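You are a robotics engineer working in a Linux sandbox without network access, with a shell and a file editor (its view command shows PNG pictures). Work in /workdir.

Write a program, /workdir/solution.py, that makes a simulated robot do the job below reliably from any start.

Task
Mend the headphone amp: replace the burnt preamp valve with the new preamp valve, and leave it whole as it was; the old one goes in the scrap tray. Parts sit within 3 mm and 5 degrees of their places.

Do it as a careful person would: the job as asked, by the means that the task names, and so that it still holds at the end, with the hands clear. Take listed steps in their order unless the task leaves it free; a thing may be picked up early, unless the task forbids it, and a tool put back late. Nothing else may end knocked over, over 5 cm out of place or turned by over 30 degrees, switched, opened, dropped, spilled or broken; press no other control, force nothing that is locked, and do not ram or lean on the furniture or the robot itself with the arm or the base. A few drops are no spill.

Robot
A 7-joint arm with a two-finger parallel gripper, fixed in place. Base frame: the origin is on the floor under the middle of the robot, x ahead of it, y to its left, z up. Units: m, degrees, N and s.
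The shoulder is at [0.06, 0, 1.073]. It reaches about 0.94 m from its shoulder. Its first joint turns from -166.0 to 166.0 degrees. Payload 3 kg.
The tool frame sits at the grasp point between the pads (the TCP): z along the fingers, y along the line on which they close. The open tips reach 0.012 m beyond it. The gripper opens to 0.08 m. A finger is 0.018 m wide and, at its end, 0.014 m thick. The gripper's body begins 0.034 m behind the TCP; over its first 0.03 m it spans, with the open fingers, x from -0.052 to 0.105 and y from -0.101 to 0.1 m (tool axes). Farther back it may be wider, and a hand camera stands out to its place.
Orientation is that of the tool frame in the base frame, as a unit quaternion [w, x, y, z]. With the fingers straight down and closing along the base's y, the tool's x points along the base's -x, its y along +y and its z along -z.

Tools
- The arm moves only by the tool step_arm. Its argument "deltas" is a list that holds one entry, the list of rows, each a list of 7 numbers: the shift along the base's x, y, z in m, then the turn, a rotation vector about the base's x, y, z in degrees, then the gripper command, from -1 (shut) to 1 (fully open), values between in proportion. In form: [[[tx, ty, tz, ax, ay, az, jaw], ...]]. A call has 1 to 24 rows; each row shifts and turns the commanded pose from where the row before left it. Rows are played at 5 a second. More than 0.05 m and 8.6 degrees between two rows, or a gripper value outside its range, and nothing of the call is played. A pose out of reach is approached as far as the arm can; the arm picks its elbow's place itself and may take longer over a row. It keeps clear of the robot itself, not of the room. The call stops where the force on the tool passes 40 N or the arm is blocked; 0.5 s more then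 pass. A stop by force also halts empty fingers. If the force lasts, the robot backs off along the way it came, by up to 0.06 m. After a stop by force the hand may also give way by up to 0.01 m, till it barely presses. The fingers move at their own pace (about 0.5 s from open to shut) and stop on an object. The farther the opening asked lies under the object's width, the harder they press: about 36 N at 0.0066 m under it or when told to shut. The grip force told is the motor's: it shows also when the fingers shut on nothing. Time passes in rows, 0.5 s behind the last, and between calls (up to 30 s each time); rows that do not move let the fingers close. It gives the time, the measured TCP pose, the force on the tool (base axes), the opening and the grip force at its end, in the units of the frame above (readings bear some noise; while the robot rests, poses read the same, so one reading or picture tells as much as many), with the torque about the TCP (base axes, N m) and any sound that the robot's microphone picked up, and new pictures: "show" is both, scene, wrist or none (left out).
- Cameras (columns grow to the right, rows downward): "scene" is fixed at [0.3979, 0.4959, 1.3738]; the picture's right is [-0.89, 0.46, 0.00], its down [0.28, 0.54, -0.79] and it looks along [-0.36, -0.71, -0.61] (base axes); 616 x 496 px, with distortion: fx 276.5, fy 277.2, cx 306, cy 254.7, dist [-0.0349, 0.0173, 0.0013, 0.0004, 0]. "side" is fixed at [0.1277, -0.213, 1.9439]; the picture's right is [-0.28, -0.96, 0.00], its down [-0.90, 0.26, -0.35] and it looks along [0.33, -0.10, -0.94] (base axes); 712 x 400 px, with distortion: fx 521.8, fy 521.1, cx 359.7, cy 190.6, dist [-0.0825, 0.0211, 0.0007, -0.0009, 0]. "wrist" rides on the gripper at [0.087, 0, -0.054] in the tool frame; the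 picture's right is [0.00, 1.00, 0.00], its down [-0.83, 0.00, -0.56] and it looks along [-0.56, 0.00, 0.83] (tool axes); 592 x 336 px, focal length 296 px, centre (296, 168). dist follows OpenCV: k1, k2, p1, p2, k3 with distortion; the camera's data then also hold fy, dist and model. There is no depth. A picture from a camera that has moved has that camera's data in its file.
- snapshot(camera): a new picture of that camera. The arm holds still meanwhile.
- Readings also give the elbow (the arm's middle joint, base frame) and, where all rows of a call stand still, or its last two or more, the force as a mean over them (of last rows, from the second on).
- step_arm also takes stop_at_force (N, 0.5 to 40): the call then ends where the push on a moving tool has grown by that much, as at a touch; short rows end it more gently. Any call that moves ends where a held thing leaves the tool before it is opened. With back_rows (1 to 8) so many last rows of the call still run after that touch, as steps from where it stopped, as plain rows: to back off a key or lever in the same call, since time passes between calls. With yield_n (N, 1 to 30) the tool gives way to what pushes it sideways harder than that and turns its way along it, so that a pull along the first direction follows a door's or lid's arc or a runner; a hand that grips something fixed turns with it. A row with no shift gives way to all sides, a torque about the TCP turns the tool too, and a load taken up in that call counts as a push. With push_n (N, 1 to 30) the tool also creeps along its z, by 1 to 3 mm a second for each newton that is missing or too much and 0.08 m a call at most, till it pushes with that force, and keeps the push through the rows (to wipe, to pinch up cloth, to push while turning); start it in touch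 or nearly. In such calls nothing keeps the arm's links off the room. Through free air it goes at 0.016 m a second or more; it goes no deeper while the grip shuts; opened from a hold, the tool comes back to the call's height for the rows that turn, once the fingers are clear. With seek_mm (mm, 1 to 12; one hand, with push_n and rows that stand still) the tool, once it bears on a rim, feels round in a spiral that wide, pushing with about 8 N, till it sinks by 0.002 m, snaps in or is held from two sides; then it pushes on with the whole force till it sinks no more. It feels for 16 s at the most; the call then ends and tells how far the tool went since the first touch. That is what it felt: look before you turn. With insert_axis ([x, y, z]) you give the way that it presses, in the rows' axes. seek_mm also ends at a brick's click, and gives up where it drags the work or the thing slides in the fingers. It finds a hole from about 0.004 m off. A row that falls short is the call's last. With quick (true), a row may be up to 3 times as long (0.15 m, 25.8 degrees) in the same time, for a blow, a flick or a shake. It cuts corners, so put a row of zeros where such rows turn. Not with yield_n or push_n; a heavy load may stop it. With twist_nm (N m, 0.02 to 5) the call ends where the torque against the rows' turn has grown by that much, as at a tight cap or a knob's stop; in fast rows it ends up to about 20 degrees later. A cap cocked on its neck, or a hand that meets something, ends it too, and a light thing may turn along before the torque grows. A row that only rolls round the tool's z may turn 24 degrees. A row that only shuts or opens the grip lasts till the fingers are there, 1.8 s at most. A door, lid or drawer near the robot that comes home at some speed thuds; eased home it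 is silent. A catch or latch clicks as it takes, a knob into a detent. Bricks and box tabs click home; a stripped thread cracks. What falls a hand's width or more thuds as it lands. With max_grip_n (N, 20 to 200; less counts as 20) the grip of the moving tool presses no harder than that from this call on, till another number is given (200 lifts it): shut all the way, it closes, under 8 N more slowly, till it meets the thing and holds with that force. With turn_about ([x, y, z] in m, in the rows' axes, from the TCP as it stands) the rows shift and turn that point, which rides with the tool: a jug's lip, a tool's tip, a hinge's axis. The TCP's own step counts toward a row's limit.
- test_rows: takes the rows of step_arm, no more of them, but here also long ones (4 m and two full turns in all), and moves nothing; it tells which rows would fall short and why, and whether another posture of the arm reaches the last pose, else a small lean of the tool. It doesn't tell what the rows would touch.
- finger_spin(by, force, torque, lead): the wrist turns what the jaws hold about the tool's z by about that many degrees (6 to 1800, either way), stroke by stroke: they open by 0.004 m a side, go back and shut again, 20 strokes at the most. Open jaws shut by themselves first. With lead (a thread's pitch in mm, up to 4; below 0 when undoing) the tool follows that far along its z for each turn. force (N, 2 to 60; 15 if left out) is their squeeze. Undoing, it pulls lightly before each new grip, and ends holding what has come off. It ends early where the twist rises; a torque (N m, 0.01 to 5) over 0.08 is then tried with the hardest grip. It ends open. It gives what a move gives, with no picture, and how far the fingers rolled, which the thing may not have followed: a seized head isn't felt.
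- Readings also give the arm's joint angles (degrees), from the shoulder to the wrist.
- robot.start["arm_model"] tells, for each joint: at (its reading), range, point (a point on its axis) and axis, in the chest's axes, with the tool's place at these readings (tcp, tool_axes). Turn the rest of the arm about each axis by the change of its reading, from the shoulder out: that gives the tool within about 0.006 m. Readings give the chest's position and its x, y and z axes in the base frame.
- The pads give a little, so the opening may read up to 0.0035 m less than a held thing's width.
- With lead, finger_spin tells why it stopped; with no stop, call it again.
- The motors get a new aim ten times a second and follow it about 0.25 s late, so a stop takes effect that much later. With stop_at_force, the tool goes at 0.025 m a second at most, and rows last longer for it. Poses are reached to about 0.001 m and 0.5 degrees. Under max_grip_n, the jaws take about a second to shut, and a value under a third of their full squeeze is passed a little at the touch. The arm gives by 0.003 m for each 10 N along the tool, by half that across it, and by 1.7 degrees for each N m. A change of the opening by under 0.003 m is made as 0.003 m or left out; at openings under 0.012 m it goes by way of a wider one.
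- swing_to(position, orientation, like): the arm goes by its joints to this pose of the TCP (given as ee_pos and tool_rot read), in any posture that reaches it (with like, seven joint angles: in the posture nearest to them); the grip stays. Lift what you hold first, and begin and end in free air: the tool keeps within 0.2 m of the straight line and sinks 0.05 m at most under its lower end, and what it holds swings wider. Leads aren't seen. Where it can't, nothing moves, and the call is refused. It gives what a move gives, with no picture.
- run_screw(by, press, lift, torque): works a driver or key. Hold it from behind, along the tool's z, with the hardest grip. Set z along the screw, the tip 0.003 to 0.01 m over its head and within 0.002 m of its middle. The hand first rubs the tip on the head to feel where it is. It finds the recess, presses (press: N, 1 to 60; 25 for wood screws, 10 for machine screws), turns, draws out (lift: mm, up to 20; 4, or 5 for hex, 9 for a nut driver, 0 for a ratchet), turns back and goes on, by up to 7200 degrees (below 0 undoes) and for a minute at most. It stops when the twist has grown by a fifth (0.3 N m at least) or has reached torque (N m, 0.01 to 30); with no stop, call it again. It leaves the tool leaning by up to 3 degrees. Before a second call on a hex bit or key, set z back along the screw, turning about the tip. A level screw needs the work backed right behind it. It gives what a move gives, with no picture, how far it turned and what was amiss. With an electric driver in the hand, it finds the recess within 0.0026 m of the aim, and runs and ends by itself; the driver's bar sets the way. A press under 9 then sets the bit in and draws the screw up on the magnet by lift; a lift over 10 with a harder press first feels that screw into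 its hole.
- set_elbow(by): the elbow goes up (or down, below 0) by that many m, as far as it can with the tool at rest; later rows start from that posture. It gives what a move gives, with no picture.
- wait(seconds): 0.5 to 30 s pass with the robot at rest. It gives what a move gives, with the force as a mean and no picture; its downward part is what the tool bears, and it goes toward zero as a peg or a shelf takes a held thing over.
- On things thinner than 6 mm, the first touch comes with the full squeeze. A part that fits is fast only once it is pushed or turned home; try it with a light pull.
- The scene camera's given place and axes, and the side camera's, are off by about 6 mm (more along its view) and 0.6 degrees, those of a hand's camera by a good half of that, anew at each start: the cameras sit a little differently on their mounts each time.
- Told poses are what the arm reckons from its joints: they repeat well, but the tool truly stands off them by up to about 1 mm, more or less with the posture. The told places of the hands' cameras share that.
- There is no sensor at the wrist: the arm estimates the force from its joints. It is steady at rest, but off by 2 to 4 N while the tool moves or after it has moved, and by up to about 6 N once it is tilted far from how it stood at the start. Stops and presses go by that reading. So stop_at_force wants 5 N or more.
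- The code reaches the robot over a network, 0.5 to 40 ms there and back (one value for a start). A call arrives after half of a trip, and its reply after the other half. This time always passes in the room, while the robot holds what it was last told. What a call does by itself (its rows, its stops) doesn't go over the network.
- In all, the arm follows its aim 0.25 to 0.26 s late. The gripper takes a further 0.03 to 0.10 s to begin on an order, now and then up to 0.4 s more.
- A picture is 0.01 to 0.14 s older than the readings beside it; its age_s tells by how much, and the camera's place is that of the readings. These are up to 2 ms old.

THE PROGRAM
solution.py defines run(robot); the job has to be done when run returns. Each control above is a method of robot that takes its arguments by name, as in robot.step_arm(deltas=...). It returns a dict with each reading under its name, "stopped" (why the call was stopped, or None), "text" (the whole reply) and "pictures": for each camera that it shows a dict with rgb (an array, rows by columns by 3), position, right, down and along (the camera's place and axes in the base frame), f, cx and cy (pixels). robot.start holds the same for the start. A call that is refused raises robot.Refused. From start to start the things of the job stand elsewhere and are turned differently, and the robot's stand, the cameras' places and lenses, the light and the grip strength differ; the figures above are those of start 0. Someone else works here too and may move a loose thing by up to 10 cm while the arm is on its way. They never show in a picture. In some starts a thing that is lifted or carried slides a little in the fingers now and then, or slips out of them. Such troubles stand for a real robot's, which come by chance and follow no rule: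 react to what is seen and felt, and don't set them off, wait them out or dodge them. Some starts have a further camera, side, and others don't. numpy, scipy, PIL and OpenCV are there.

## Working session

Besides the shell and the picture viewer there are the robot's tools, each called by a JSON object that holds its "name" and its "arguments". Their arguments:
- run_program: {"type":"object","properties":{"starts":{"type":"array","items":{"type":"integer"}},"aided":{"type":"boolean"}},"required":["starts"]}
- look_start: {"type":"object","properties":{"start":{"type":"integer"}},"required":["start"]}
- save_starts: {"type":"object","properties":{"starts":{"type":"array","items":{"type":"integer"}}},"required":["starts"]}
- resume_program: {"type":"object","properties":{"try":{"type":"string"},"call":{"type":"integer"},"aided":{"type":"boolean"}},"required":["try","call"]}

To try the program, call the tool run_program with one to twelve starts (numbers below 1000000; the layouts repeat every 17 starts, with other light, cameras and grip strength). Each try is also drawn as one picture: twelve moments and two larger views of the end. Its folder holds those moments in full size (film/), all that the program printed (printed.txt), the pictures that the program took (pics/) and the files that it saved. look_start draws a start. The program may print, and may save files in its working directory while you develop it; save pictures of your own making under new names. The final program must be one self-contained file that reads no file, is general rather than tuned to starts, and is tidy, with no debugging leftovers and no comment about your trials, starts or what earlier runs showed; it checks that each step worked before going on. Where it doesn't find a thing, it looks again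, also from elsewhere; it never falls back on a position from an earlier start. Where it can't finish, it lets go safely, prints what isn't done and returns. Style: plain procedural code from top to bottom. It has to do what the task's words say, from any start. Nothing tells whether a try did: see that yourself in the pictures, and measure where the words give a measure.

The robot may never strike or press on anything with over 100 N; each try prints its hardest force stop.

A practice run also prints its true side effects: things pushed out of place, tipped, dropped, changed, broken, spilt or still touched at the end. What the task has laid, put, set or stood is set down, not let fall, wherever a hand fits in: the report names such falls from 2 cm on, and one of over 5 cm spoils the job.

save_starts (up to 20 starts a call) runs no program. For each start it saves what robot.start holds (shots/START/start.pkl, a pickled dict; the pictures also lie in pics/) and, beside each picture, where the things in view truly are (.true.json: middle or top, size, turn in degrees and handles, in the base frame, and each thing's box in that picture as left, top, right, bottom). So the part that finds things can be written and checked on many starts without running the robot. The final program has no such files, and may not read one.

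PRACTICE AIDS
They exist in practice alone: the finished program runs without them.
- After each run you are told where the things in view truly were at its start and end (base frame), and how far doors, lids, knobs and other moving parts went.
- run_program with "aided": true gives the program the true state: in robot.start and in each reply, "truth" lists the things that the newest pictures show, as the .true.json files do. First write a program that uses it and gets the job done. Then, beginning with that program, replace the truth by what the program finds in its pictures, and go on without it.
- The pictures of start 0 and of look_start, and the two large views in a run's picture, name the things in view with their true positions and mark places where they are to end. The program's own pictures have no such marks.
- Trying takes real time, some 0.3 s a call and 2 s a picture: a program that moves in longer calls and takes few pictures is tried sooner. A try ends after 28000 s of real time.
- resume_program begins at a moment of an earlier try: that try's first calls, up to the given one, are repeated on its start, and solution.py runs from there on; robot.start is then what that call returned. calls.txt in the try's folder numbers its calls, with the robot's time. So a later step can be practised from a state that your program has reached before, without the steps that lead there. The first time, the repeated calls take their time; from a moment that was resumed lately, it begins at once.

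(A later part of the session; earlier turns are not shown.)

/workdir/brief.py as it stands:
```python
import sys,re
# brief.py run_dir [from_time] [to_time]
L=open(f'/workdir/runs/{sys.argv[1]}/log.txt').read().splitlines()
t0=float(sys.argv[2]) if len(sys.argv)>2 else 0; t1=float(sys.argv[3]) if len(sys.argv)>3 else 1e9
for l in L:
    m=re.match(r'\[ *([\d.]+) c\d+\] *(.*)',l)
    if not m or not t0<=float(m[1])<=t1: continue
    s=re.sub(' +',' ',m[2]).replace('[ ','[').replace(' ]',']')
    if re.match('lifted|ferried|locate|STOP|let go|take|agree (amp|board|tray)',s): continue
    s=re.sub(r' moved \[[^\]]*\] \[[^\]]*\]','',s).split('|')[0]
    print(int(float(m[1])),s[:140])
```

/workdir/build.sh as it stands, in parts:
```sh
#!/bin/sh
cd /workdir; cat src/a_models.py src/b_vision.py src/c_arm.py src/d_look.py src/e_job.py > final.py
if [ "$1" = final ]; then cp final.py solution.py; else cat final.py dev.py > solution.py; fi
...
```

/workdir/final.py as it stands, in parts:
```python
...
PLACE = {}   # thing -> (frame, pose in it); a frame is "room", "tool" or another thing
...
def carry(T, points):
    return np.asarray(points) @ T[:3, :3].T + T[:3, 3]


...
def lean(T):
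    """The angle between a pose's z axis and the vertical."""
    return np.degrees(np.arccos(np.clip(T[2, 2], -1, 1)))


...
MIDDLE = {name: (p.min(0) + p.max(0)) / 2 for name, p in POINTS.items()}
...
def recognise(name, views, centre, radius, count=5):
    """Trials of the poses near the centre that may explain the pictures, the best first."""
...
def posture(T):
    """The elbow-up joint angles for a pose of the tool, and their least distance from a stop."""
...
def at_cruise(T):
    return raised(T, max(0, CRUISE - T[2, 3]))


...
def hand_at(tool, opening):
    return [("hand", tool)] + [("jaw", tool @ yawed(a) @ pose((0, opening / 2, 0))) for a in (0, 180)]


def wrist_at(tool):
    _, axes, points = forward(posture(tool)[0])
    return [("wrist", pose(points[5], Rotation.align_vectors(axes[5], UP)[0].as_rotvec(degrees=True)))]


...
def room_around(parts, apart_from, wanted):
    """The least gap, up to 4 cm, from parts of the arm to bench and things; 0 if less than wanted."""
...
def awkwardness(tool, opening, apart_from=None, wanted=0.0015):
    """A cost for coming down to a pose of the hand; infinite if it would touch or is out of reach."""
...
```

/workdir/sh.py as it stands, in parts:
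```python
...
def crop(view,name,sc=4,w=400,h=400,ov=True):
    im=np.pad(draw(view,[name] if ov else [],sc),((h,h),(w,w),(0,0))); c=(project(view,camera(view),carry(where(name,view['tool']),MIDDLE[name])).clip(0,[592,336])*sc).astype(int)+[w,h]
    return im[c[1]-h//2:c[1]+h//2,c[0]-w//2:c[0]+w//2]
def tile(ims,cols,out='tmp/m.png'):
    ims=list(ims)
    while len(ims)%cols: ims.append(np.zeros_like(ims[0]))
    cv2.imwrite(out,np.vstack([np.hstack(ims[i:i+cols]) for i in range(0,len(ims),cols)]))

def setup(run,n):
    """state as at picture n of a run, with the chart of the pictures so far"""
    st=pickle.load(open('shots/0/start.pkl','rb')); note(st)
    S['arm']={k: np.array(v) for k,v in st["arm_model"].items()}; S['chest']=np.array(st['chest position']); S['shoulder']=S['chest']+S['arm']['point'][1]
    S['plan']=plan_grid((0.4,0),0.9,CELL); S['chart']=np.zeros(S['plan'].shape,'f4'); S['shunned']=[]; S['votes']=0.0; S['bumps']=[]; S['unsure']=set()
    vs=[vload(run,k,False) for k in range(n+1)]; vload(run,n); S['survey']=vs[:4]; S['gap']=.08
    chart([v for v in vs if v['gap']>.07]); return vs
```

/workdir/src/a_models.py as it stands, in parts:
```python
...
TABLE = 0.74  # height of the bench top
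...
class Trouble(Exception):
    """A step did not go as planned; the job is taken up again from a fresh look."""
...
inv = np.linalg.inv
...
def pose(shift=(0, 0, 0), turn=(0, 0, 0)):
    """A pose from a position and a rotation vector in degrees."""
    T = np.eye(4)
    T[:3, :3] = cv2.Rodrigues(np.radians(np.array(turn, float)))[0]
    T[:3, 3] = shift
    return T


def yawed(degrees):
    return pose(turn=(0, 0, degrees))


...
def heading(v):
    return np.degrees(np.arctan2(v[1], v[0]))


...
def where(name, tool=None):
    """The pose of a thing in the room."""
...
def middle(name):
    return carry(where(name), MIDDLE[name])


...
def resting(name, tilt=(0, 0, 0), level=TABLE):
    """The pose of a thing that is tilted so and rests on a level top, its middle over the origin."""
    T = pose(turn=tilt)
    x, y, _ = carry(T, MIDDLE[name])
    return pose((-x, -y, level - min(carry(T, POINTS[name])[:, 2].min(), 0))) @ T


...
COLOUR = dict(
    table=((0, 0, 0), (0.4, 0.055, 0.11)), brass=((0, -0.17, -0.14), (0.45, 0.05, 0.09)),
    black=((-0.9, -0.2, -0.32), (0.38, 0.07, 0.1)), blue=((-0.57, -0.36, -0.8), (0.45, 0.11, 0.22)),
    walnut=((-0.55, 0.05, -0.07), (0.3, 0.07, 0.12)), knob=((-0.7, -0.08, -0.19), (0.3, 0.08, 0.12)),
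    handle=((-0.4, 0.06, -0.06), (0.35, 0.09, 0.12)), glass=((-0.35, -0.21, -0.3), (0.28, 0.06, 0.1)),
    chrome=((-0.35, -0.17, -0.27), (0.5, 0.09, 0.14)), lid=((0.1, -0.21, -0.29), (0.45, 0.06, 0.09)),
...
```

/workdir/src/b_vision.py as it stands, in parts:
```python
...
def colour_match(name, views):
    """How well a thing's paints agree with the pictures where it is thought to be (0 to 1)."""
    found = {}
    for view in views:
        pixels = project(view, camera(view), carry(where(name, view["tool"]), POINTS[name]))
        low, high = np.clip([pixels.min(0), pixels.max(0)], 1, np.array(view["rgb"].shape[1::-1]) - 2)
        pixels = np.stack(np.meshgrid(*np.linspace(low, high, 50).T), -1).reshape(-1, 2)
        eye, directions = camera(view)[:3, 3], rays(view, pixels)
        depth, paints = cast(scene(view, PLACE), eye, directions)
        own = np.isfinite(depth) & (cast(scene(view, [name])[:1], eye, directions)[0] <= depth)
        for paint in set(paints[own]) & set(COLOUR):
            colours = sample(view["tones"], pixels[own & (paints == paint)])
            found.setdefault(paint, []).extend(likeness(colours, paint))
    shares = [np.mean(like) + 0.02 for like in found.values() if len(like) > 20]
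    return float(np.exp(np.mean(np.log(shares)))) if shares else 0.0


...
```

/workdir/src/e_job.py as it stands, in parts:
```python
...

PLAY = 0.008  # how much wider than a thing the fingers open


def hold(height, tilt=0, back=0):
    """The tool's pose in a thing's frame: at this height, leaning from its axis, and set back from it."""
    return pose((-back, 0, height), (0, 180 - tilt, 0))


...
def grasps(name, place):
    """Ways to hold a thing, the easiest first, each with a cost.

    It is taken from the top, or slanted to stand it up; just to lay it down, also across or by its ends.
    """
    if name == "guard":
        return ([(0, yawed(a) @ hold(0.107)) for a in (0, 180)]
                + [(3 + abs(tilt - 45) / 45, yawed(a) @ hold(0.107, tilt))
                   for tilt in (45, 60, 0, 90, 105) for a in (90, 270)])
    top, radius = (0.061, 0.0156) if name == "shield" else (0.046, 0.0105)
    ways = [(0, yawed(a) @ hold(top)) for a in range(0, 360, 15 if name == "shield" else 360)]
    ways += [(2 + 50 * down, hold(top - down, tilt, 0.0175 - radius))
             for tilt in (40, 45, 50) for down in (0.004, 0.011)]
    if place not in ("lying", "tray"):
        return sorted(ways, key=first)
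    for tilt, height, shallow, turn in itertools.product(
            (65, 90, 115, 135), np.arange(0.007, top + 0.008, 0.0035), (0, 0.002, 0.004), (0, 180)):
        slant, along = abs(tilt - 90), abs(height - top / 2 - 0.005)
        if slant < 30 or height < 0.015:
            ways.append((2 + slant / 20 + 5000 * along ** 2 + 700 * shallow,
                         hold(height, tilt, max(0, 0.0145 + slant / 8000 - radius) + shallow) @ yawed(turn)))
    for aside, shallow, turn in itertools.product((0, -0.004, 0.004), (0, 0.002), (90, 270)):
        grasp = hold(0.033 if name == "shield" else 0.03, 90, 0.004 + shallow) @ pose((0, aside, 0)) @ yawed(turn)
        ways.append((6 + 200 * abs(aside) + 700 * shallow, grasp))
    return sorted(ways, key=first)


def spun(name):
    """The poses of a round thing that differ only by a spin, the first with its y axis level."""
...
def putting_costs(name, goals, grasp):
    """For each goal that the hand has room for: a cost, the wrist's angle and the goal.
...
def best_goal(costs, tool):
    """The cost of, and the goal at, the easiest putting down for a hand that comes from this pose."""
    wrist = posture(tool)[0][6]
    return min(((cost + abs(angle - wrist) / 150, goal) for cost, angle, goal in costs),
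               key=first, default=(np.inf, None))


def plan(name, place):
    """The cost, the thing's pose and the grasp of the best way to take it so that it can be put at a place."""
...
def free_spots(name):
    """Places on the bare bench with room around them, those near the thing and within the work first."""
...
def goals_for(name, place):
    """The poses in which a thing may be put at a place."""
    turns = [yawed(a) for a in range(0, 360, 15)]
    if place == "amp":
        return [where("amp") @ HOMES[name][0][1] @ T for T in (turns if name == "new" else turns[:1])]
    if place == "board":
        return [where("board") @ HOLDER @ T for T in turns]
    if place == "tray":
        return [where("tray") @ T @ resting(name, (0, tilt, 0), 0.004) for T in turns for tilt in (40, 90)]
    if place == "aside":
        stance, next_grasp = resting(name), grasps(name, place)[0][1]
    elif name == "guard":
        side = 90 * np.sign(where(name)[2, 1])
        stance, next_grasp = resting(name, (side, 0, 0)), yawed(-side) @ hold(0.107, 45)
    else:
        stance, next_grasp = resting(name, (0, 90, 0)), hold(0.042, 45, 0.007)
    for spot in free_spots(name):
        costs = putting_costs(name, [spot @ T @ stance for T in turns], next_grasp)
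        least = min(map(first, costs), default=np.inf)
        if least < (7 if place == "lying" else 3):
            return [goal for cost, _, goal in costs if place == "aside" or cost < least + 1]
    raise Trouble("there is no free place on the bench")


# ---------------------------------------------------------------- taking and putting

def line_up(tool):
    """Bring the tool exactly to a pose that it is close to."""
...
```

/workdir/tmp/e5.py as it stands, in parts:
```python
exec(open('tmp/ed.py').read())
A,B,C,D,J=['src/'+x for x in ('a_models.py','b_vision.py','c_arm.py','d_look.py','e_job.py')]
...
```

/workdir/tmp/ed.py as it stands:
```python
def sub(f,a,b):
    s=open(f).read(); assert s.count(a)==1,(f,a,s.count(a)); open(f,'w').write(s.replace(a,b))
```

{"name": "run_program", "arguments": {"starts": [1,6,9,11], "aided": true}}

```text
start 1: the program ran to its end; ended at 713 s after 391 calls; force stops 0; side effects: none; picture: runs/016_start1/film.png
truly, at the start (base frame, m): headphone amp middle [0.804, 0.12, 0.786], turned -93.0 degrees; valve shield middle [0.783, 0.121, 0.823], turned -93.0 degrees; valve guard middle [0.783, 0.121, 0.845], turned -93.0 degrees; power valve middle [0.786, 0.173, 0.829], turned -93.0 degrees; power valve middle [0.78, 0.069, 0.829], turned -93.0 degrees; new preamp valve middle [0.5, 0.488, 0.758], turned 58.0 degrees; burnt preamp valve middle [0.783, 0.121, 0.821], turned -93.0 degrees; scrap tray inside top [0.412, 0.552, 0.744], turned -43.0 degrees; valve board middle [0.514, 0.452, 0.749], turned -41.0 degrees
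truly, at the end (base frame, m): headphone amp middle [0.804, 0.12, 0.786], turned -93.0 degrees; valve shield middle [0.737, 0.172, 0.801], turned -174.0 degrees; valve guard middle [0.696, 0.114, 0.795], turned -88.0 degrees; power valve middle [0.786, 0.173, 0.829], turned -93.0 degrees; power valve middle [0.78, 0.069, 0.829], turned -93.0 degrees; new preamp valve middle [0.784, 0.121, 0.821], turned 175.0 degrees; burnt preamp valve middle [0.409, 0.554, 0.754], turned -137.0 degrees; scrap tray inside top [0.412, 0.552, 0.744], turned -43.0 degrees; teal band t-shirt middle [1.014, 0.348, 0.772], its own corners (two of the hem, then the upper outer ends) [[0.961, 0.289, 0.741], [1.006, 0.346, 0.741], [1.118, 0.313, 0.741], [0.921, 0.364, 0.741]], the middle of its top edge [1.089, 0.391, 0.745], 21% lying open; valve board middle [0.514, 0.452, 0.749], turned -41.0 degrees
truly, parts that move: heated propagator lamp switch turns from 0 (shut) to 48 (open) degrees: -0 at the start, -0 to -0 on the way, -0 at the end; heated propagator warmth selector turns from 0 (shut) to 150 (open) degrees: 0 at the start, 0 to 0 on the way, 0 at the end; kitchen scale tare button slides from 0 (shut) to 2 (open) mm: -0 at the start, -0 to -0 on the way, -0 at the end
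Looking again: the valve guard slipped out of the fingers.
Looking again: the valve shield slipped out of the fingers.
Looking again: the hand has no room to take the valve shield.
Looking again: the hand has no room to take the valve shield.
Looking again: the hand has no room to take the valve shield.
Looking again: the hand has no room to take the valve shield.
CRASH ^^^
  File "solution.py", line 1478, in __init__
    if S['nt'] > 4 + S.get('drops', 0) or S['t'] > 1000 + 200 * S.get('drops', 0): raise RuntimeError('too many')
                                                                                   ^^^^^^^^^^^^^^^^^^^^^^^^^^^^^^
RuntimeError: too many

start 6: the program ran to its end; ended at 655 s after 346 calls; force stops 0; side effects: none; picture: runs/016_start6/film.png
truly, at the start (base frame, m): headphone amp middle [0.582, -0.383, 0.786], turned -119.0 degrees; valve shield middle [0.564, -0.373, 0.823], turned -119.0 degrees; valve guard middle [0.564, -0.373, 0.845], turned -119.0 degrees; power valve middle [0.589, -0.328, 0.829], turned -119.0 degrees; power valve middle [0.538, -0.419, 0.829], turned -119.0 degrees; new preamp valve middle [0.625, -0.117, 0.756], turned 72.0 degrees; burnt preamp valve middle [0.564, -0.373, 0.821], turned -119.0 degrees; scrap tray inside top [0.619, -0.004, 0.744], turned -82.0 degrees
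truly, at the end (base frame, m): headphone amp middle [0.582, -0.383, 0.786], turned -119.0 degrees; valve shield middle [0.49, -0.332, 0.773], turned -119.0 degrees; valve guard middle [0.47, -0.205, 0.795], turned -105.0 degrees; power valve middle [0.589, -0.328, 0.829], turned -119.0 degrees; power valve middle [0.538, -0.419, 0.829], turned -119.0 degrees; new preamp valve middle [0.579, -0.413, 0.8], turned 67.0 degrees; burnt preamp valve middle [0.618, -0.001, 0.754], turned 168.0 degrees; scrap tray inside top [0.619, -0.004, 0.744], turned -82.0 degrees; teal band t-shirt middle [0.863, -0.571, 0.772], its own corners (two of the hem, then the upper outer ends) [[0.784, -0.575, 0.741], [0.856, -0.567, 0.741], [0.912, -0.669, 0.741], [0.808, -0.494, 0.741]], the middle of its top edge [0.947, -0.593, 0.745], 21% lying open; valve board middle [0.624, -0.143, 0.749], turned -88.0 degrees
truly, parts that move: kitchen scale tare button slides from 0 (shut) to 2 (open) mm: -0 at the start, -0 to -0 on the way, -0 at the end; toaster browning dial turns from 0 (shut) to 250 (open) degrees: 100 at the start, 100 to 100 on the way, 100 at the end
Looking again: the valve shield slipped out of the fingers.
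Looking again: the new valve slipped out of the fingers.
Looking again: the hand has no room to take the new valve.
Looking again: the hand has no room to take the new valve.
Looking again: the hand has no room to take the new valve.
Looking again: the hand has no room to take the new valve.
Looking again: the hand has no room to take the new valve.
CRASH ^^^
  File "solution.py", line 1478, in __init__
    if S['nt'] > 4 + S.get('drops', 0) or S['t'] > 1000 + 200 * S.get('drops', 0): raise RuntimeError('too many')
                                                                                   ^^^^^^^^^^^^^^^^^^^^^^^^^^^^^^
RuntimeError: too many

start 9: the program ran to its end; ended at 1717 s after 809 calls; force stops 0; side effects: none; picture: runs/016_start9/film.png
truly, at the start (base frame, m): headphone amp middle [0.74, -0.006, 0.786], turned -11.0 degrees; valve shield middle [0.737, -0.026, 0.823], turned -11.0 degrees; valve guard middle [0.737, -0.026, 0.845], turned -11.0 degrees; power valve middle [0.686, -0.016, 0.829], turned -11.0 degrees; power valve middle [0.788, -0.035, 0.829], turned -11.0 degrees; new preamp valve middle [0.581, 0.34, 0.756], turned 132.0 degrees; scrap tray inside top [0.505, 0.424, 0.744], turned -35.0 degrees
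truly, at the end (base frame, m): headphone amp middle [0.74, -0.006, 0.786], turned -11.0 degrees; valve shield middle [0.716, 0.176, 0.756], turned -150.0 degrees; valve guard middle [0.515, 0.135, 0.795], turned -90.0 degrees; power valve middle [0.686, -0.016, 0.829], turned -11.0 degrees; power valve middle [0.788, -0.035, 0.829], turned -11.0 degrees; new preamp valve middle [0.737, -0.026, 0.821], turned -131.0 degrees; burnt preamp valve middle [0.508, 0.425, 0.754], turned 58.0 degrees; scrap tray inside top [0.505, 0.424, 0.744], turned -35.0 degrees; valve board middle [0.605, 0.329, 0.749], turned -48.0 degrees; scrap tray middle [0.505, 0.424, 0.752], turned -35.0 degrees; teal band t-shirt middle [1.085, 0.207, 0.772], its own corners (two of the hem, then the upper outer ends) [[1.032, 0.147, 0.741], [1.077, 0.204, 0.741], [1.189, 0.172, 0.741], [0.991, 0.222, 0.741]], the middle of its top edge [1.16, 0.25, 0.745], 21% lying open
truly, parts that move: kitchen scale tare button slides from 0 (shut) to 2 (open) mm: -0 at the start, -0 to -0 on the way, -0 at the end; heated propagator lamp switch turns from 0 (shut) to 48 (open) degrees: -0 at the start, -0 to -0 on the way, -0 at the end; heated propagator warmth selector turns from 0 (shut) to 150 (open) degrees: 0 at the start, 0 to 0 on the way, 0 at the end
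Looking again: the valve guard slipped out of the fingers.
Looking again: the valve shield slipped out of the fingers.
Looking again: the valve shield slipped out of the fingers.
CRASH 
                                                              ~~~~~~~~~~^^
  File "solution.py", line 1394, in _photo
    if S['t'] > 1100 + 200 * S.get('drops', 0): raise RuntimeError('too long')
                                                ^^^^^^^^^^^^^^^^^^^^^^^^^^^^^^
RuntimeError: too long

start 11: the program ran to its end; ended at 1095 s after 563 calls; force stops 0; side effects: none; picture: runs/016_start11/film.png
truly, at the start (base frame, m): headphone amp middle [0.654, -0.457, 0.786], turned -38.0 degrees; valve shield middle [0.642, -0.473, 0.823], turned -38.0 degrees; valve guard middle [0.642, -0.473, 0.845], turned -38.0 degrees; power valve middle [0.601, -0.441, 0.829], turned -38.0 degrees; power valve middle [0.682, -0.505, 0.829], turned -38.0 degrees; new preamp valve middle [0.527, -0.243, 0.756], turned -101.0 degrees; scrap tray inside top [0.564, -0.11, 0.744], turned -91.0 degrees
truly, at the end (base frame, m): headphone amp middle [0.654, -0.457, 0.786], turned -38.0 degrees; valve shield middle [0.642, -0.473, 0.823], turned 128.0 degrees; valve guard middle [0.642, -0.473, 0.845], turned -38.0 degrees; power valve middle [0.601, -0.441, 0.829], turned -38.0 degrees; power valve middle [0.682, -0.505, 0.829], turned -38.0 degrees; new preamp valve middle [0.642, -0.473, 0.821], turned 76.0 degrees; burnt preamp valve middle [0.565, -0.107, 0.754], turned 32.0 degrees; scrap tray inside top [0.564, -0.11, 0.744], turned -91.0 degrees; jacket middle [1.002, -0.467, 1.23], turned -85.0 degrees; teal band t-shirt middle [0.863, -0.671, 0.772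], its own corners (two of the hem, then the upper outer ends) [[0.784, -0.675, 0.741], [0.856, -0.667, 0.741], [0.912, -0.769, 0.741], [0.808, -0.594, 0.741]], the middle of its top edge [0.947, -0.693, 0.745], 21% lying open; valve board middle [0.583, -0.246, 0.749], turned -100.0 degrees
truly, parts that move: kitchen scale tare button slides from 0 (shut) to 2 (open) mm: -0 at the start, -0 to -0 on the way, -0 at the end; toaster browning dial turns from 0 (shut) to 250 (open) degrees: 100 at the start, 100 to 100 on the way, 100 at the end; toaster cancel button slides from 0 (shut) to 2 (open) mm: -0 at the start, -0 to -0 on the way, -0 at the end; toaster lever slides from 0 (shut) to 76 (open) mm: -0 at the start, -0 to -0 on the way, -0 at the end
Looking again: the valve guard slipped out of the fingers.
Looking again: the valve shield slipped out of the fingers.
Looking again: the valve shield slipped out of the fingers.
Looking again: the valve guard slipped out of the fingers.
Looking again: the valve guard is not where it was.
Looking again: the valve guard does not go down into place.
The amp is mended.
```

```bash
cd /workdir && for s in 1 6 9 11; do echo == $s; python brief.py 016_start$s 180 | grep  "DROP\|TROUBLE\|found\|plan\|recognise shield\|recognise guard\|in hand" | cut -c1-125 | awk 'NR<=34'; done
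```

```text
== 1
180 found new room [370.3 390.7 750.3] lean 90.2 yaw -106.5
180 plan new board 8.2 1.0s [-7. 0. 35.] tilt 40 hand 50 [38. 42. 0. 110. 41. 70. 24.]
209 in hand new 24 0.65 [0.4 -0. -0.4] -0.5 err [0.9 -0.1 0.4] lean 0.5/0
238 found new board [514.4 452.1 777.8] lean 0.0 yaw -41.2
238 plan guard aside 1.5 0.4s [0. 0. 107.] tilt 0 hand 0 [10. 44. 0. 79. -0. 57. -77.]
262 DROP guard foot [698.8 125.7 861.4] amp frame [0.1 -84.6 121.4]
262 TROUBLE the valve guard slipped out of the fingers 
279 recognise guard [29, 30, 31] [(0.6, 697, 113, 796), (0.59, 697, 113, 796), (0.29, 695, 86, 807), (0.28, 697, 108, 819)]
302 found guard room [696.9 113.1 795.2] lean 0.1 yaw -87.8
302 plan shield aside 2.4 3.5s [0. 0. 61.] tilt 0 hand 0 [10. 48. 0. 79. -0. 53. -32.]
332 in hand shield 36 0.66 [0.1 -0. -0.4] -0.0 err [0.7 0.1 0.3] lean 0.2/1
340 plan old tray 2.3 0.5s [0. 0. 46.] tilt 0 hand 0 [10. 49. 0. 79. -0. 52. 73.]
368 in hand old 38 0.70 [0.1 0. 0.2] -0.0 err [0.1 -0.4 -0.7] lean 40.0/40
397 found old tray [407.6 555.9 755.] lean 89.2 yaw 16.6
397 plan new amp 2.5 0.3s [0. 0. 46.] tilt 0 hand 0 [45. 39. 0. 106. 0. 36. -109.]
425 in hand new 43 0.60 [-0.1 -0. -0.2] 0.1 err [0.2 -0.5 -0.2] lean 0.0/0
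429 in hand new 44 0.60 [-0. -0. 0.] 0.1 err [-0.1 0.1 0.3] lean 0.5/0
459 found new amp [783.4 121.4 818.8] lean 0.0 yaw -93.2
459 plan shield amp 2.8 0.4s [0. 0. 61.] tilt 0 hand 0 [14. 25. 0. 131. 0. 24. 14.]
480 in hand shield 49 0.53 [-0.3 -0. -0.1] -0.1 err [0.3 -0.4 0.7] lean 0.1/0
485 DROP shield foot [755.3 123.4 866.8] amp frame [-0.4 -28.4 126.7]
485 TROUBLE the valve shield slipped out of the fingers 
505 found guard room [696.5 113.3 795.3] lean 0.2 yaw -87.6
520 recognise shield [53, 54, 55] [(0.75, 737, 172, 801), (0.47, 740, 172, 801), (0.46, 727, 175, 774), (0.46, 737, 172, 800)
541 found shield room [736.9 172.4 801.1] lean 93.8 yaw -136.3
541 plan shield aside inf 0.3s
541 plan shield lying inf 5.5s
541 TROUBLE the hand has no room to take the valve shield 
565 found guard room [696.5 113.3 795.2] lean 0.1 yaw -87.6
584 found shield room [736.7 172.3 801.4] lean 93.8 yaw -160.7
584 plan shield aside inf 0.3s
584 plan shield lying inf 5.4s
584 TROUBLE the hand has no room to take the valve shield 
608 found guard room [696.5 113.3 795.4] lean 0.1 yaw -87.6
== 6
188 found new room [478.6 -189.6 750.5] lean 90.3 yaw 124.2
188 plan new board 8.1 0.7s [-7. 0. 42.] tilt 40 hand 50 [-11. 40. 0. 113. -35. 71. -19.]
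219 in hand new 24 0.68 [0.4 0. -0.1] -0.1 err [-1.3 -0.2 0.] lean 0.2/1
251 found new board [623.2 -142.9 777.7] lean 0.0 yaw -87.5
251 plan guard aside 2.0 0.5s [0. 0. 107.] tilt 0 hand 0 [-37. 26. 0. 110. 0. 44. -97.]
281 in hand guard 29 0.60 [0.1 0. -0.1] -0.1 err [0.2 -0.3 0.2] lean 0.0/0
284 DROP guard foot [470.3 -204.8 775.3] amp frame [-100.8 -164.1 35.5]
293 plan shield aside 2.3 2.6s [0. 0. 61.] tilt 0 hand 0 [-37. 31. 0. 110. 0. 39. 53.]
321 DROP shield foot [514.9 -320.7 853.1] amp frame [-21.8 -68. 113.2]
321 TROUBLE the valve shield slipped out of the fingers 
338 recognise shield [31, 32, 33] [(0.45, 475, -267, 750), (0.43, 479, -261, 763), (0.42, 473, -264, 759), (0.41, 477, -263, 
359 recognise shield [34, 35, 36] [(0.66, 490, -332, 773), (0.65, 490, -332, 773), (0.65, 490, -332, 773), (0.65, 490, -332, 
384 found shield room [490. -332.2 773.] lean 0.0 yaw 90.0
384 plan old tray 2.1 0.4s [0. 0. 46.] tilt 0 hand 0 [-37. 32. 0. 110. 0. 38. 53.]
415 in hand old 41 0.68 [0.2 -0. -0.2] -0.0 err [-0.5 -0.1 -0.4] lean 40.2/40
443 found old tray [617.7 1.3 753.9] lean 89.6 yaw 170.6
443 plan new amp 2.5 0.3s [0. 0. 46.] tilt 0 hand 0 [-14. 32. 0. 120. 0. 29. -47.]
472 in hand new 46 0.61 [0. -0. -0.2] 0.1 err [-0.3 0.2 0.6] lean 0.4/0
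475 in hand new 47 0.60 [-0.1 -0. 0.1] 0.1 err [-0.2 -0.1 -0.2] lean 0.1/0
479 DROP new foot [563.5 -373. 798.1] amp frame [-0.4 0.1 58.1]
479 TROUBLE the new valve slipped out of the fingers 
501 found shield room [489.9 -332.3 772.8] lean 0.2 yaw 90.0
541 found new room [581.2 -414. 800.8] lean 90.2 yaw 61.8
541 plan new board inf 0.1s
541 plan new lying inf 4.8s
541 TROUBLE the hand has no room to take the new valve 
563 found new room [581.3 -414.1 800.6] lean 90.7 yaw 59.6
563 plan new board inf 0.1s
563 plan new lying inf 4.6s
563 TROUBLE the hand has no room to take the new valve 
586 found new room [581.4 -414.1 800.8] lean 90.5 yaw 61.6
586 plan new board inf 0.1s
586 plan new lying inf 4.6s
586 TROUBLE the hand has no room to take the new valve 
== 9
180 found new room [485.2 244.6 750.1] lean 90.9 yaw -71.3
180 plan new board 9.1 0.7s [-7. 0. 42.] tilt 45 hand 46 [34. 48. 0. 95. -8. 82. -7.]
211 in hand new 24 0.59 [0.6 -0. 0.9] -0.1 err [0. 0.5 -0.4] lean 0.4/0
240 found new board [605.4 329.7 777.8] lean 0.0 yaw -48.5
240 plan guard aside 1.9 0.4s [0. 0. 107.] tilt 0 hand 0 [-2. 34. 0. 97. -0. 49. 9.]
265 DROP guard foot [676.1 -56.6 886.2] amp frame [-53.8 -41.9 146.2]
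265 TROUBLE the valve guard slipped out of the fingers 
281 recognise guard [29, 30, 31] [(0.62, 676, -126, 767), (0.62, 676, -126, 767), (0.62, 676, -126, 767), (0.53, 676, -125, 7
305 found guard room [676.4 -126. 767.5] lean 90.0 yaw -4.4
305 plan guard aside 6.1 0.6s [0. 0. 107.] tilt 45 hand 45 [-26. 52. 0. 87. 45. 68. 40.]
336 in hand guard 36 0.62 [0.1 -0.1 -0.4] -2.2 err [0.2 -0.3 -0.1] lean 2.4/2
345 plan shield aside 2.3 2.7s [0. 0. 61.] tilt 0 hand 0 [-2. 38. 0. 97. -0. 45. -37.]
370 DROP shield foot [721.3 -108.6 862.2] amp frame [0.5 -84.5 122.1]
370 TROUBLE the valve shield slipped out of the fingers 
389 recognise shield [38, 39, 40] [(0.71, 725, -86, 773), (0.71, 725, -86, 773), (0.71, 725, -86, 773), (0.7, 725, -86, 773)]
411 found shield room [725. -86.5 773.3] lean 0.2 yaw 90.0
411 plan old tray 2.0 0.4s [0. 0. 46.] tilt 0 hand 0 [-2. 39. 0. 97. -0. 44. 39.]
440 in hand old 45 0.68 [0.2 0. -0.3] -0.2 err [0. -0.3 0.5] lean 39.8/40
468 found old tray [505.7 426.5 754.3] lean 89.2 yaw -117.1
468 plan new amp 2.4 0.3s [0. 0. 46.] tilt 0 hand 0 [31. 38. 0. 107. -0. 35. 20.]
501 in hand new 50 0.57 [0.4 0. 2.3] 0.1 err [-0.3 0.3 0.7] lean 0.2/0
504 in hand new 51 0.69 [0.1 0. 0.] 0.0 err [-0.1 0.6 0.1] lean 0.3/0
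534 found new amp [736.6 -25.2 819.] lean 0.0 yaw -10.7
534 plan shield amp inf 0.1s
534 plan shield lying 7.9 0.9s [-1.9 0. 57.] tilt 40 hand 40 [-16. 51. 0. 85. 43. 65. -132.]
557 DROP shield foot [710.8 -50.1 886.6] amp frame [-20.8 -29.2 146.4]
557 TROUBLE the valve shield slipped out of the fingers 
572 recognise shield [56, 57, 58] [(0.29, 736, -97, 760), (0.28, 870, -211, 791), (0.23, 739, -98, 754), (0.22, 736, -80, 771
589 recognise shield [59, 60, 61] [(0.58, 736, -99, 755), (0.47, 736, -99, 756), (0.45, 736, -99, 756), (0.32, 747, -102, 776
612 found shield room [736.1 -98.6 755.8] lean 88.9 yaw 162.0
612 plan shield aside inf 0.3s
612 plan shield lying 8.3 2.0s [0. 0. 24.5] tilt 90 hand 1 [-9. 50. 0. 93. 2. 38. -90.]
643 in hand shield 66 0.22 [-0.1 0. -0.7] 0.2 err [-0. -0.4 0.9] lean 90.2/89
675 recognise shield [67, 68, 69] [(0.41, 716, 176, 756), (0.4, 716, 176, 756), (0.4, 716, 176, 756), (0.33, 691, 13, 804)]
== 11
183 found new room [529.2 -243.2 757.1] lean 110.6 yaw -42.0
183 plan new board inf 0.0s
183 plan new lying 9.3 11.5s [-7.1 0. 35.] tilt 115 hand 4 [-28. 31. 0. 128. -4. 25. -19.]
221 in hand new 28 0.58 [-0.2 -0. -0.] -0.3 err [0.5 -0. 0.] lean 90.7/90
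253 found new room [426.9 -281.7 750.5] lean 90.1 yaw -28.4
253 plan new board 8.4 0.5s [-7. 0. 42.] tilt 40 hand 50 [-53. 35. 0. 124. 54. 60. 22.]
286 in hand new 33 0.61 [0.5 0. -0.2] -0.1 err [-1. -0.3 0.2] lean 0.4/0
315 found new board [582.4 -246.5 777.8] lean 0.0 yaw -9.7
315 plan guard aside 2.5 0.5s [0. 0. 107.] tilt 0 hand 0 [-39. 47. 0. 73. 0. 60. -1.]
339 DROP guard foot [548.4 -480.8 876.6] amp frame [-68.5 -63.6 136.5]
339 TROUBLE the valve guard slipped out of the fingers 
355 recognise guard [38, 39, 40] [(0.6, 514, -537, 768), (0.56, 515, -536, 768), (0.42, 533, -559, 767), (0.39, 498, -550, 76
380 found guard room [513.9 -536.7 768.] lean 90.1 yaw -50.0
380 plan guard aside 6.4 0.5s [0. 0. 107.] tilt 45 hand 45 [-64. 61. 0. 72. 47. 69. 50.]
412 in hand guard 45 0.40 [0.3 -0. 0.5] -0.1 err [-0. -0.3 -0.1] lean 0.2/0
427 plan shield aside 2.2 2.6s [0. 0. 61.] tilt 0 hand 0 [-39. 51. 0. 73. 0. 56. -136.]
454 DROP shield foot [640.6 -388.5 867.8] amp frame [-53.1 65.9 127.6]
454 TROUBLE the valve shield slipped out of the fingers 
469 recognise shield [47, 48, 49] [(0.82, 631, -430, 823), (0.82, 631, -430, 823), (0.82, 631, -430, 823), (0.81, 631, -430, 
489 found shield room [631.1 -429.5 823.5] lean 0.3 yaw -180.0
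489 plan shield aside 3.4 0.9s [0. 0. 61.] tilt 0 hand 0 [-37. 44. 0. 85. 0. 50. -82.]
513 in hand shield 54 0.83 [-0.1 0. -0.1] -0.1 err [0.2 -0.7 0.8] lean 0.5/0
522 plan old tray 2.3 0.5s [0. 0. 46.] tilt 0 hand 0 [-39. 53. 0. 73. 0. 55. 29.]
552 in hand old 56 0.65 [0. 0. -0.4] -0.2 err [0.4 -0.6 0.8] lean 39.7/40
580 found old tray [563.5 -104.7 754.8] lean 89.9 yaw 31.3
580 plan new amp 2.6 0.4s [0. 0. 46.] tilt 0 hand 0 [-25. 31. 0. 120. -0. 29. 29.]
612 in hand new 61 0.57 [0. -0. -0.2] 0.2 err [0. 0. 0.3] lean 0.3/1
615 in hand new 62 0.65 [0. -0. -0.1] 0.1 err [-0.3 -0.4 0.4] lean 0.3/1
645 found new amp [641.5 -473.2 819.] lean 0.0 yaw -38.4
645 plan shield amp 3.3 0.4s [0. 0. 61.] tilt 0 hand 0 [-13. 43. 0. 96. -0. 41. 32.]
670 DROP shield foot [696.8 -221.7 772.8] amp frame [-113.1 231.4 32.5]
670 TROUBLE the valve shield slipped out of the fingers 
690 recognise shield [67, 68, 69] [(0.65, 709, -185, 773), (0.64, 709, -185, 773), (0.64, 709, -185, 773), (0.64, 709, -185, 
712 found shield room [709. -185.1 773.4] lean 0.2 yaw 180.0
```

```bash
cd /workdir && python brief.py 016_start9 640 900 | cut -c1-135; echo; python brief.py 016_start11 760 | grep -v recogn | cut -c1-135; grep STOP runs/016_start11/log.txt | tail -5 | cut -c1-150
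```

```text
643 in hand shield 66 0.22 [-0.1 0. -0.7] 0.2 err [-0. -0.4 0.9] lean 90.2/89
675 agree shield [67, 68, 69] 0.41 col 0.30 err [0.2 0.1 -0.2] lean 90.6/90
675 agree shield [67, 68, 69] 0.00 col 0.00 err [19.1 -207.4 67.3] lean 23.8/90
675 recognise shield [67, 68, 69] [(0.41, 716, 176, 756), (0.4, 716, 176, 756), (0.4, 716, 176, 756), (0.33, 691, 13, 804)]
675 found shield room [716.2 176.1 755.9] lean 90.7 yaw -44.2
675 plan shield aside inf 0.9s
675 plan shield lying 7.4 4.0s [-2. 0. 35.] tilt 90 hand 1 [15. 49. 0. 94. -1. 38. -89.]
696 agree shield [70] 0.53 col 0.50 err [0.4 -0.2 -0.1] lean 90.7/90
705 put shield lying
708 in hand shield 71 0.35 [0.2 0. -0.] 1.4 err [0.6 -0.5 0.9] lean 91.5/91
738 agree shield [72, 73, 74] 0.39 col 0.27 err [0.4 0.2 -0.6] lean 90.6/90
738 agree shield [72, 73, 74] 0.00 col 0.00 err [23. -205.5 67.6] lean 6.9/90
738 recognise shield [72, 73, 74] [(0.4, 715, 175, 755), (0.39, 715, 175, 755), (0.36, 716, 175, 755), (0.34, 716, 175, 755)]
738 found shield room [715.4 175. 755.3] lean 90.2 yaw 15.6
738 plan shield aside inf 0.3s
738 plan shield lying 8.7 5.6s [-2. 0. 35.] tilt 90 hand 0 [15. 49. 0. 94. 0. 37. -91.]
761 agree shield [75] 0.33 col 0.13 err [0.3 0.3 -0.6] lean 90.2/90
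770 put shield lying
780 in hand shield 76 0.21 [0.3 0. -0.1] 0.0 err [-0.4 0.4 -0.2] lean 90.0/90
811 agree shield [77, 78, 79] 0.32 col 0.15 err [0.2 0. 0.1] lean 89.6/90
811 agree shield [77, 78, 79] 0.00 col 0.00 err [21.4 -214.6 58.8] lean 11.8/90
811 recognise shield [77, 78, 79] [(0.4, 715, 176, 755), (0.33, 715, 176, 755), (0.33, 715, 176, 755), (0.19, 594, -51, 779)]
811 found shield room [715.4 175.9 755.3] lean 90.9 yaw -158.8
811 plan shield aside inf 0.3s
811 plan shield lying 8.7 4.8s [-2. 0. 35.] tilt 90 hand 1 [15. 49. 0. 94. 1. 38. 74.]
836 agree shield [80] 0.49 col 0.45 err [0.7 -0.4 0.4] lean 90.9/90
845 put shield lying
854 in hand shield 81 0.35 [0.3 0. 0.2] 1.3 err [-0.3 0.6 -0.3] lean 91.2/91
886 agree shield [82, 83, 84] 0.40 col 0.28 err [-0.2 -0.1 -0.4] lean 90.5/90
886 agree shield [82, 83, 84] 0.00 col 0.00 err [17. -203.2 66.8] lean 10.4/90
886 recognise shield [82, 83, 84] [(0.41, 716, 174, 756), (0.39, 716, 174, 756), (0.38, 716, 174, 756), (0.21, 699, 12, 811)]
886 found shield room [715.8 173.8 755.6] lean 90.3 yaw -169.9
886 plan shield aside inf 0.3s
886 plan shield lying 8.7 6.3s [-2. 0. 35.] tilt 90 hand 0 [15. 49. 0. 94. 1. 37. -91.]

771 agree shield [76, 77, 78] 0.50 col 0.30 err [-0.5 -0. 0.5] lean 0.2/0
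771 found shield amp [641.4 -473.3 823.3] lean 0.0 yaw -38.4
771 plan guard amp 3.2 0.0s [0. 0. 107.] tilt 0 hand 0 [-37. 6. 0. 152. -1. 22. 98.]
780 agree guard [79] 0.67 col 0.47 err [-0.1 -0.4 0.5] lean 0.3/0
789 put guard amp
795 DROP guard foot [556.5 -493.2 817.9] amp frame [-54.1 -68.3 77.6]
795 TROUBLE the valve guard slipped out of the fingers 
812 agree guard [80, 81, 82] 0.05 col 0.12 err [82.5 4.8 106.4] lean 2.6/90
812 agree guard [80, 81, 82] 0.06 col 0.09 err [176.8 30.5 74.6] lean 1.5/90
840 agree guard [83, 84, 85] 0.62 col 0.49 err [-0.2 -0.5 0.1] lean 90.1/90
840 found guard room [467.8 -502.5 768.1] lean 90.1 yaw -63.9
840 plan guard aside 6.1 0.7s [0. 0. 107.] tilt 45 hand 45 [-65. 47. 0. 99. 60. 55. 44.]
851 agree guard [86] 0.01 col 0.07 err [21.8 77.4 0.1] lean 90.1/90
851 TROUBLE the valve guard is not where it was 
871 agree guard [87, 88, 89] 0.04 col 0.11 err [21.6 73.8 -10.8] lean 93.7/90
871 agree guard [87, 88, 89] 0.08 col 0.25 err [198.2 111.9 79.1] lean 2.0/90
901 agree guard [90, 91, 92] 0.57 col 0.41 err [-0.5 0.1 0.1] lean 90.1/90
901 found guard room [445.5 -583.9 768.1] lean 90.1 yaw -63.4
901 plan guard aside 7.0 0.7s [0. 0. 107.] tilt 60 hand 30 [-66. 53. 0. 85. 40. 51. 59.]
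911 agree guard [93] 0.65 col 0.48 err [-0.7 0. 0.1] lean 90.1/90
920 put guard aside
933 in hand guard 94 0.30 [-0.1 -0. -0.] -0.0 err [0.1 -0.7 -0.] lean 0.4/0
952 plan guard amp 3.2 0.0s [0. 0. 107.] tilt 0 hand 0 [-37. 6. 0. 152. -1. 22. 99.]
964 agree guard [95] 0.67 col 0.49 err [0.5 -0.8 0.7] lean 0.3/0
974 put guard amp
981 in hand guard 96 0.66 [-0.2 0.1 3.8] 0.2 err [-0.6 -0.1 -0.1] lean 0.3/0
984 in hand guard 97 0.59 [-0.2 0. 0.1] -0.1 err [-0.1 -0.7 -0.1] lean 0.4/0
999 push t: 999.0 
1004 TROUBLE the valve guard does not go down into place 
1004 put guard aside
1011 in hand guard 98 0.63 [0. -0. 8.3] 0.2 err [0.6 -0.1 0.8] lean 0.1/0
1036 found amp room [654.3 -457.4 805.6] lean 0.0 yaw -38.4
1036 mount [-0.2 0.5 -4.] [1.9 -2. 4.7]
1036 plan guard amp 2.5 0.0s [0. 0. 107.] tilt 0 hand 0 [-37. 6. 0. 152. -0. 22. -7.]
1043 agree guard [101] 0.63 col 0.51 err [0. 0. 1.1] lean 0.3/0
1053 put guard amp
1060 in hand guard 102 0.69 [0.2 0.1 0.3] -0.3 err [-0.3 -0.6 0.2] lean 0.2/0
1063 in hand guard 103 0.61 [-0. 0. 0.1] -0.1 err [0.3 -0.5 0.1] lean 0.3/0
1093 agree guard [104, 105, 106] 0.58 col 0.46 err [-0. 0.1 0.6] lean 0.1/0
1093 found guard amp [641.6 -473. 845.8] lean 0.0 yaw -38.5
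1094 end cpu 139
[ 992.8 c510]    STOP stopped in row 4: touch z 0.9095 F [-0.7, -1.0, 0.0] gap 0.0116
[ 999.0 c511]    STOP stopped in row 5: it sank and bears again, or is held from two sides z 0.9102 F [-0.1, -0.7, -0.6] gap 0.0116
[1000.7 c512]    STOP stopped in row 6: touch z 0.9093 F [-0.7, -0.4, -0.7] gap 0.0116
[1002.5 c513]    STOP stopped in row 6: touch z 0.9092 F [-1.4, 0.7, -0.5] gap 0.0116
[1023.1 c520]    STOP stopped in row 8: touch z 0.8596 F [-0.4, -0.4, -1.8] gap 0.0116
```

```bash
cd /workdir && cat > t20.py <<'E'
exec(open('sh.py').read())
vs=setup('runs/016_start9',74)
ims=[]
res=recognise('shield',vs[72:75],np.array([.715,.175,.75]),.25)
for s,T in res[:4]: print(round(s,2),T[:3,2],carry(T,MIDDLE['shield']))
PLACE['shield']=('room',res[0][1])
ims=[crop(v,'shield',4,400,300,False) for v in vs[72:75]]+[crop(v,'shield',4,400,300) for v in vs[72:75]]
tile(ims,3)
print([t for t in vs[72]['truth'] if 'shield' in t['name']])
goals=goals_for('shield','aside'); print(goals[0][:3,3])
for c,g in grasps('shield','aside')[24:]:
    tool=spun('shield')[0]@g
    print(c,f"hand {180-lean(tool):.0f} room {room_around(hand_at(tool,.039),'shield',-1)*1000:.1f} pick {awkwardness(tool,.039,'shield'):.1f} put {best_goal(putting_costs('shield',goals,g),tool)[0]:.1f}",posture(tool))
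E
OMP_NUM_THREADS=1 python t20.py
```

```text
0.41 [ 0.26 -0.96 -0.  ] [0.72 0.17 0.76]
0.4 [-0.26  0.97 -0.01] [0.72 0.18 0.76]
0.25 [-0.43  0.9   0.03] [0.72 0.18 0.76]
0.2 [-0.05 -0.04 -1.  ] [0.55 0.11 0.78]
[{'name': 'valve shield', 'centre': [0.715, 0.175, 0.756], 'size': [0.031, 0.031, 0.066], 'yaw': 15.0, 'tilt': 90, 'foot_top_z': [0.734, 0.777]}]
[0.72 0.18 0.74]
2.2 hand 50 room -32.8 pick inf put inf (array([ 1.89, 59.01,  0.  , 78.51, 53.02, 69.38, 44.6 ]), np.float64(39.99478422021574))
2.2 hand 45 room -26.1 pick inf put inf (array([ 3.17, 57.03,  0.  , 80.92, 50.02, 64.93, 46.32]), np.float64(41.96900390462977))
2.2 hand 40 room -20.7 pick inf put inf (array([ 4.47, 55.29,  0.  , 83.13, 46.73, 60.58, 48.47]), np.float64(43.712083816637595))
2.55 hand 50 room -33.5 pick inf put inf (array([ 2.5 , 58.72,  0.  , 79.09, 53.47, 68.88, 44.62]), np.float64(40.28356445913579))
2.55 hand 45 room -26.8 pick inf put inf (array([ 3.79, 56.77,  0.  , 81.43, 50.44, 64.45, 46.39]), np.float64(42.22537703415029))
2.55 hand 40 room -18.5 pick inf put inf (array([ 5.1 , 55.06,  0.  , 83.58, 47.13, 60.12, 48.6 ]), np.float64(43.93642514931149))
```

View /workdir/tmp/m.png

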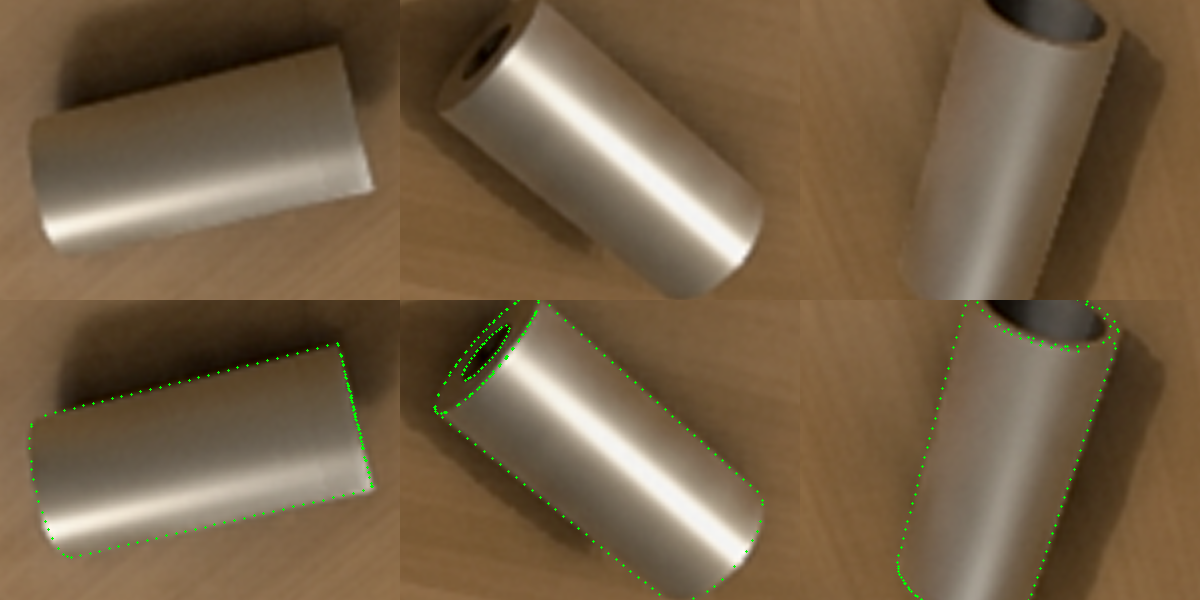

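```bash
cd /workdir && cat >> t20.py <<'E'
g=grasps('shield','aside')[25][1]
for G in goals[::4]:
    tool=G@g
    print(room_around(hand_at(tool,.039),'shield',-1), posture(tool)[1], posture(at_cruise(tool))[1], room_around(wrist_at(tool),'shield',-1))
print(len(goals))
E
OMP_NUM_THREADS=1 python t20.py | tail -7
```

```text
-0.005149929453871369 -9.61886934734639 41.8442269323625 0.04
-0.01631948570505332 57.63410938200437 61.99395533551389 0.009865546783832828
-0.013949510157809063 41.794409555588906 61.26903922338753 0.007420259834029219
0.00929730426463668 0 0 0.04
0.01495649735965665 -12.481786688041666 3.6565739879497414 0.04
0.0031071368743846722 -12.521192764690795 34.76729179095781 0.018684390182120016
21
```

```bash
cd /workdir && cat > tmp/e6.py <<'E'
exec(open('tmp/ed.py').read())
A,B,C,D,J=['src/'+x for x in ('a_models.py','b_vision.py','c_arm.py','d_look.py','e_job.py')]
sub(B,'''        for paint in set(paints[own]) & set(COLOUR):
''','''        mirroring = {"lid"} if lean(where(name, view["tool"])) > 30 else set()
        for paint in set(paints[own]) & set(COLOUR) - mirroring:
''')
s=open(J).read(); i=s.index('    if place == "aside":\n        stance, next_grasp'); j=s.index('    raise Trouble("there is no free place')
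open(J,'w').write(s[:i]+'''    side = 90 * np.sign(where(name)[2, 1])
    slanted = yawed(-side) @ hold(0.107, 45) if name == "guard" else hold(GRIP[name][0], 45, 0.007)
    stance = resting(name, (0, 0, 0) if place == "aside" else (side, 0, 0) if name == "guard" else (0, 90, 0))
    needs = [(grasps(name, place)[0][1], 3)] if place == "aside" else []
    if place == "lying" or lean(where(name)) > 30:
        needs.append((slanted, 7))
    for spot in free_spots(name):
        goals = [spot @ T @ stance for T in turns]
        for grasp, limit in needs:
            costs = putting_costs(name, goals, grasp)
            least = min(map(first, costs), default=limit)
            goals = [goal for cost, _, goal in costs if least < limit and (place == "aside" or cost < least + 1)]
        if goals:
            return goals
'''+s[j:])
sub(J,'''    top, radius = (0.061, 0.0156) if name == "shield" else (0.046, 0.0105)
''','''    top, radius = GRIP[name]
''')
sub(J,'''PLAY = 0.008  # how much wider than a thing the fingers open
''','''PLAY = 0.008  # how much wider than a thing the fingers open
GRIP = dict(shield=(0.061, 0.0156), old=(0.046, 0.0105), new=(0.046, 0.0105))  # height to hold at, radius
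''')
E
python tmp/e6.py && ./build.sh && cat > t21.py <<'E'
exec(open('sh.py').read())
import time
for ns in ((67,68,69),(72,73,74),(77,78,79),(82,83,84),(59,60,61)):
    vs=setup('runs/016_start9',ns[-1]); t=[t for t in vs[-1]['truth'] if 'shield' in t['name']][0]
    res=recognise('shield',vs[-3:],np.array(t['centre']),.25)
    PLACE['shield']=('room',res[0][1]); t0=time.time()
    print(t['yaw'],[(round(s,2),round(heading(T[:3,2]))) for s,T in res[:4]],plan('shield','aside')[0],goals_for('shield','aside')[0][:2,3],goals_for('shield','lying')[0][:2,3],round(time.time()-t0))
vs=setup('runs/016_start1',58); PLACE['shield']=('room',recognise('shield',vs[-3:],np.array([.737,.172,.8]),.25)[0][1]); print(middle('shield'),inv(where('amp'))@where('shield'))
PLACE['guard']=('room',pose((.5,-.1,TABLE)))
print(plan('shield','aside')[0],plan('shield','lying')[0])
tile([crop(v,'shield',3,500,400) for v in vs[-3:]],3)
E
OMP_NUM_THREADS=1 python t21.py
```

```text
1380 final.py
15.0 [(0.6, -75), (0.48, 105), (0.48, 105), (0.24, 126)] inf [0.7  0.21] [0.72 0.14] 2
15.0 [(0.6, -75), (0.49, 105), (0.29, 115), (0.25, -57)] inf [0.7  0.21] [0.72 0.14] 2
-150.0 [(0.68, 120), (0.68, 120), (0.6, -60), (0.6, -60)] 7.831959175735472 [0.7  0.21] [0.72 0.14] 2
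15.0 [(0.62, -75), (0.5, 105), (0.49, 105), (0.29, 61)] inf [0.68 0.2 ] [0.72 0.14] 2
-11.0 [(0.6, -100), (0.57, 80), (0.57, 80), (0.32, 58)] 7.53226104221465 [0.71 0.22] [0.72 0.14] 3
[0.74 0.17 0.8 ] [[ 0.09  0.05 -0.99 -0.02]
 [-0.34 -0.94 -0.08 -0.05]
 [-0.94  0.34 -0.07  0.06]
 [ 0.    0.    0.    1.  ]]
7.944606481012868 8.194224921284867
```

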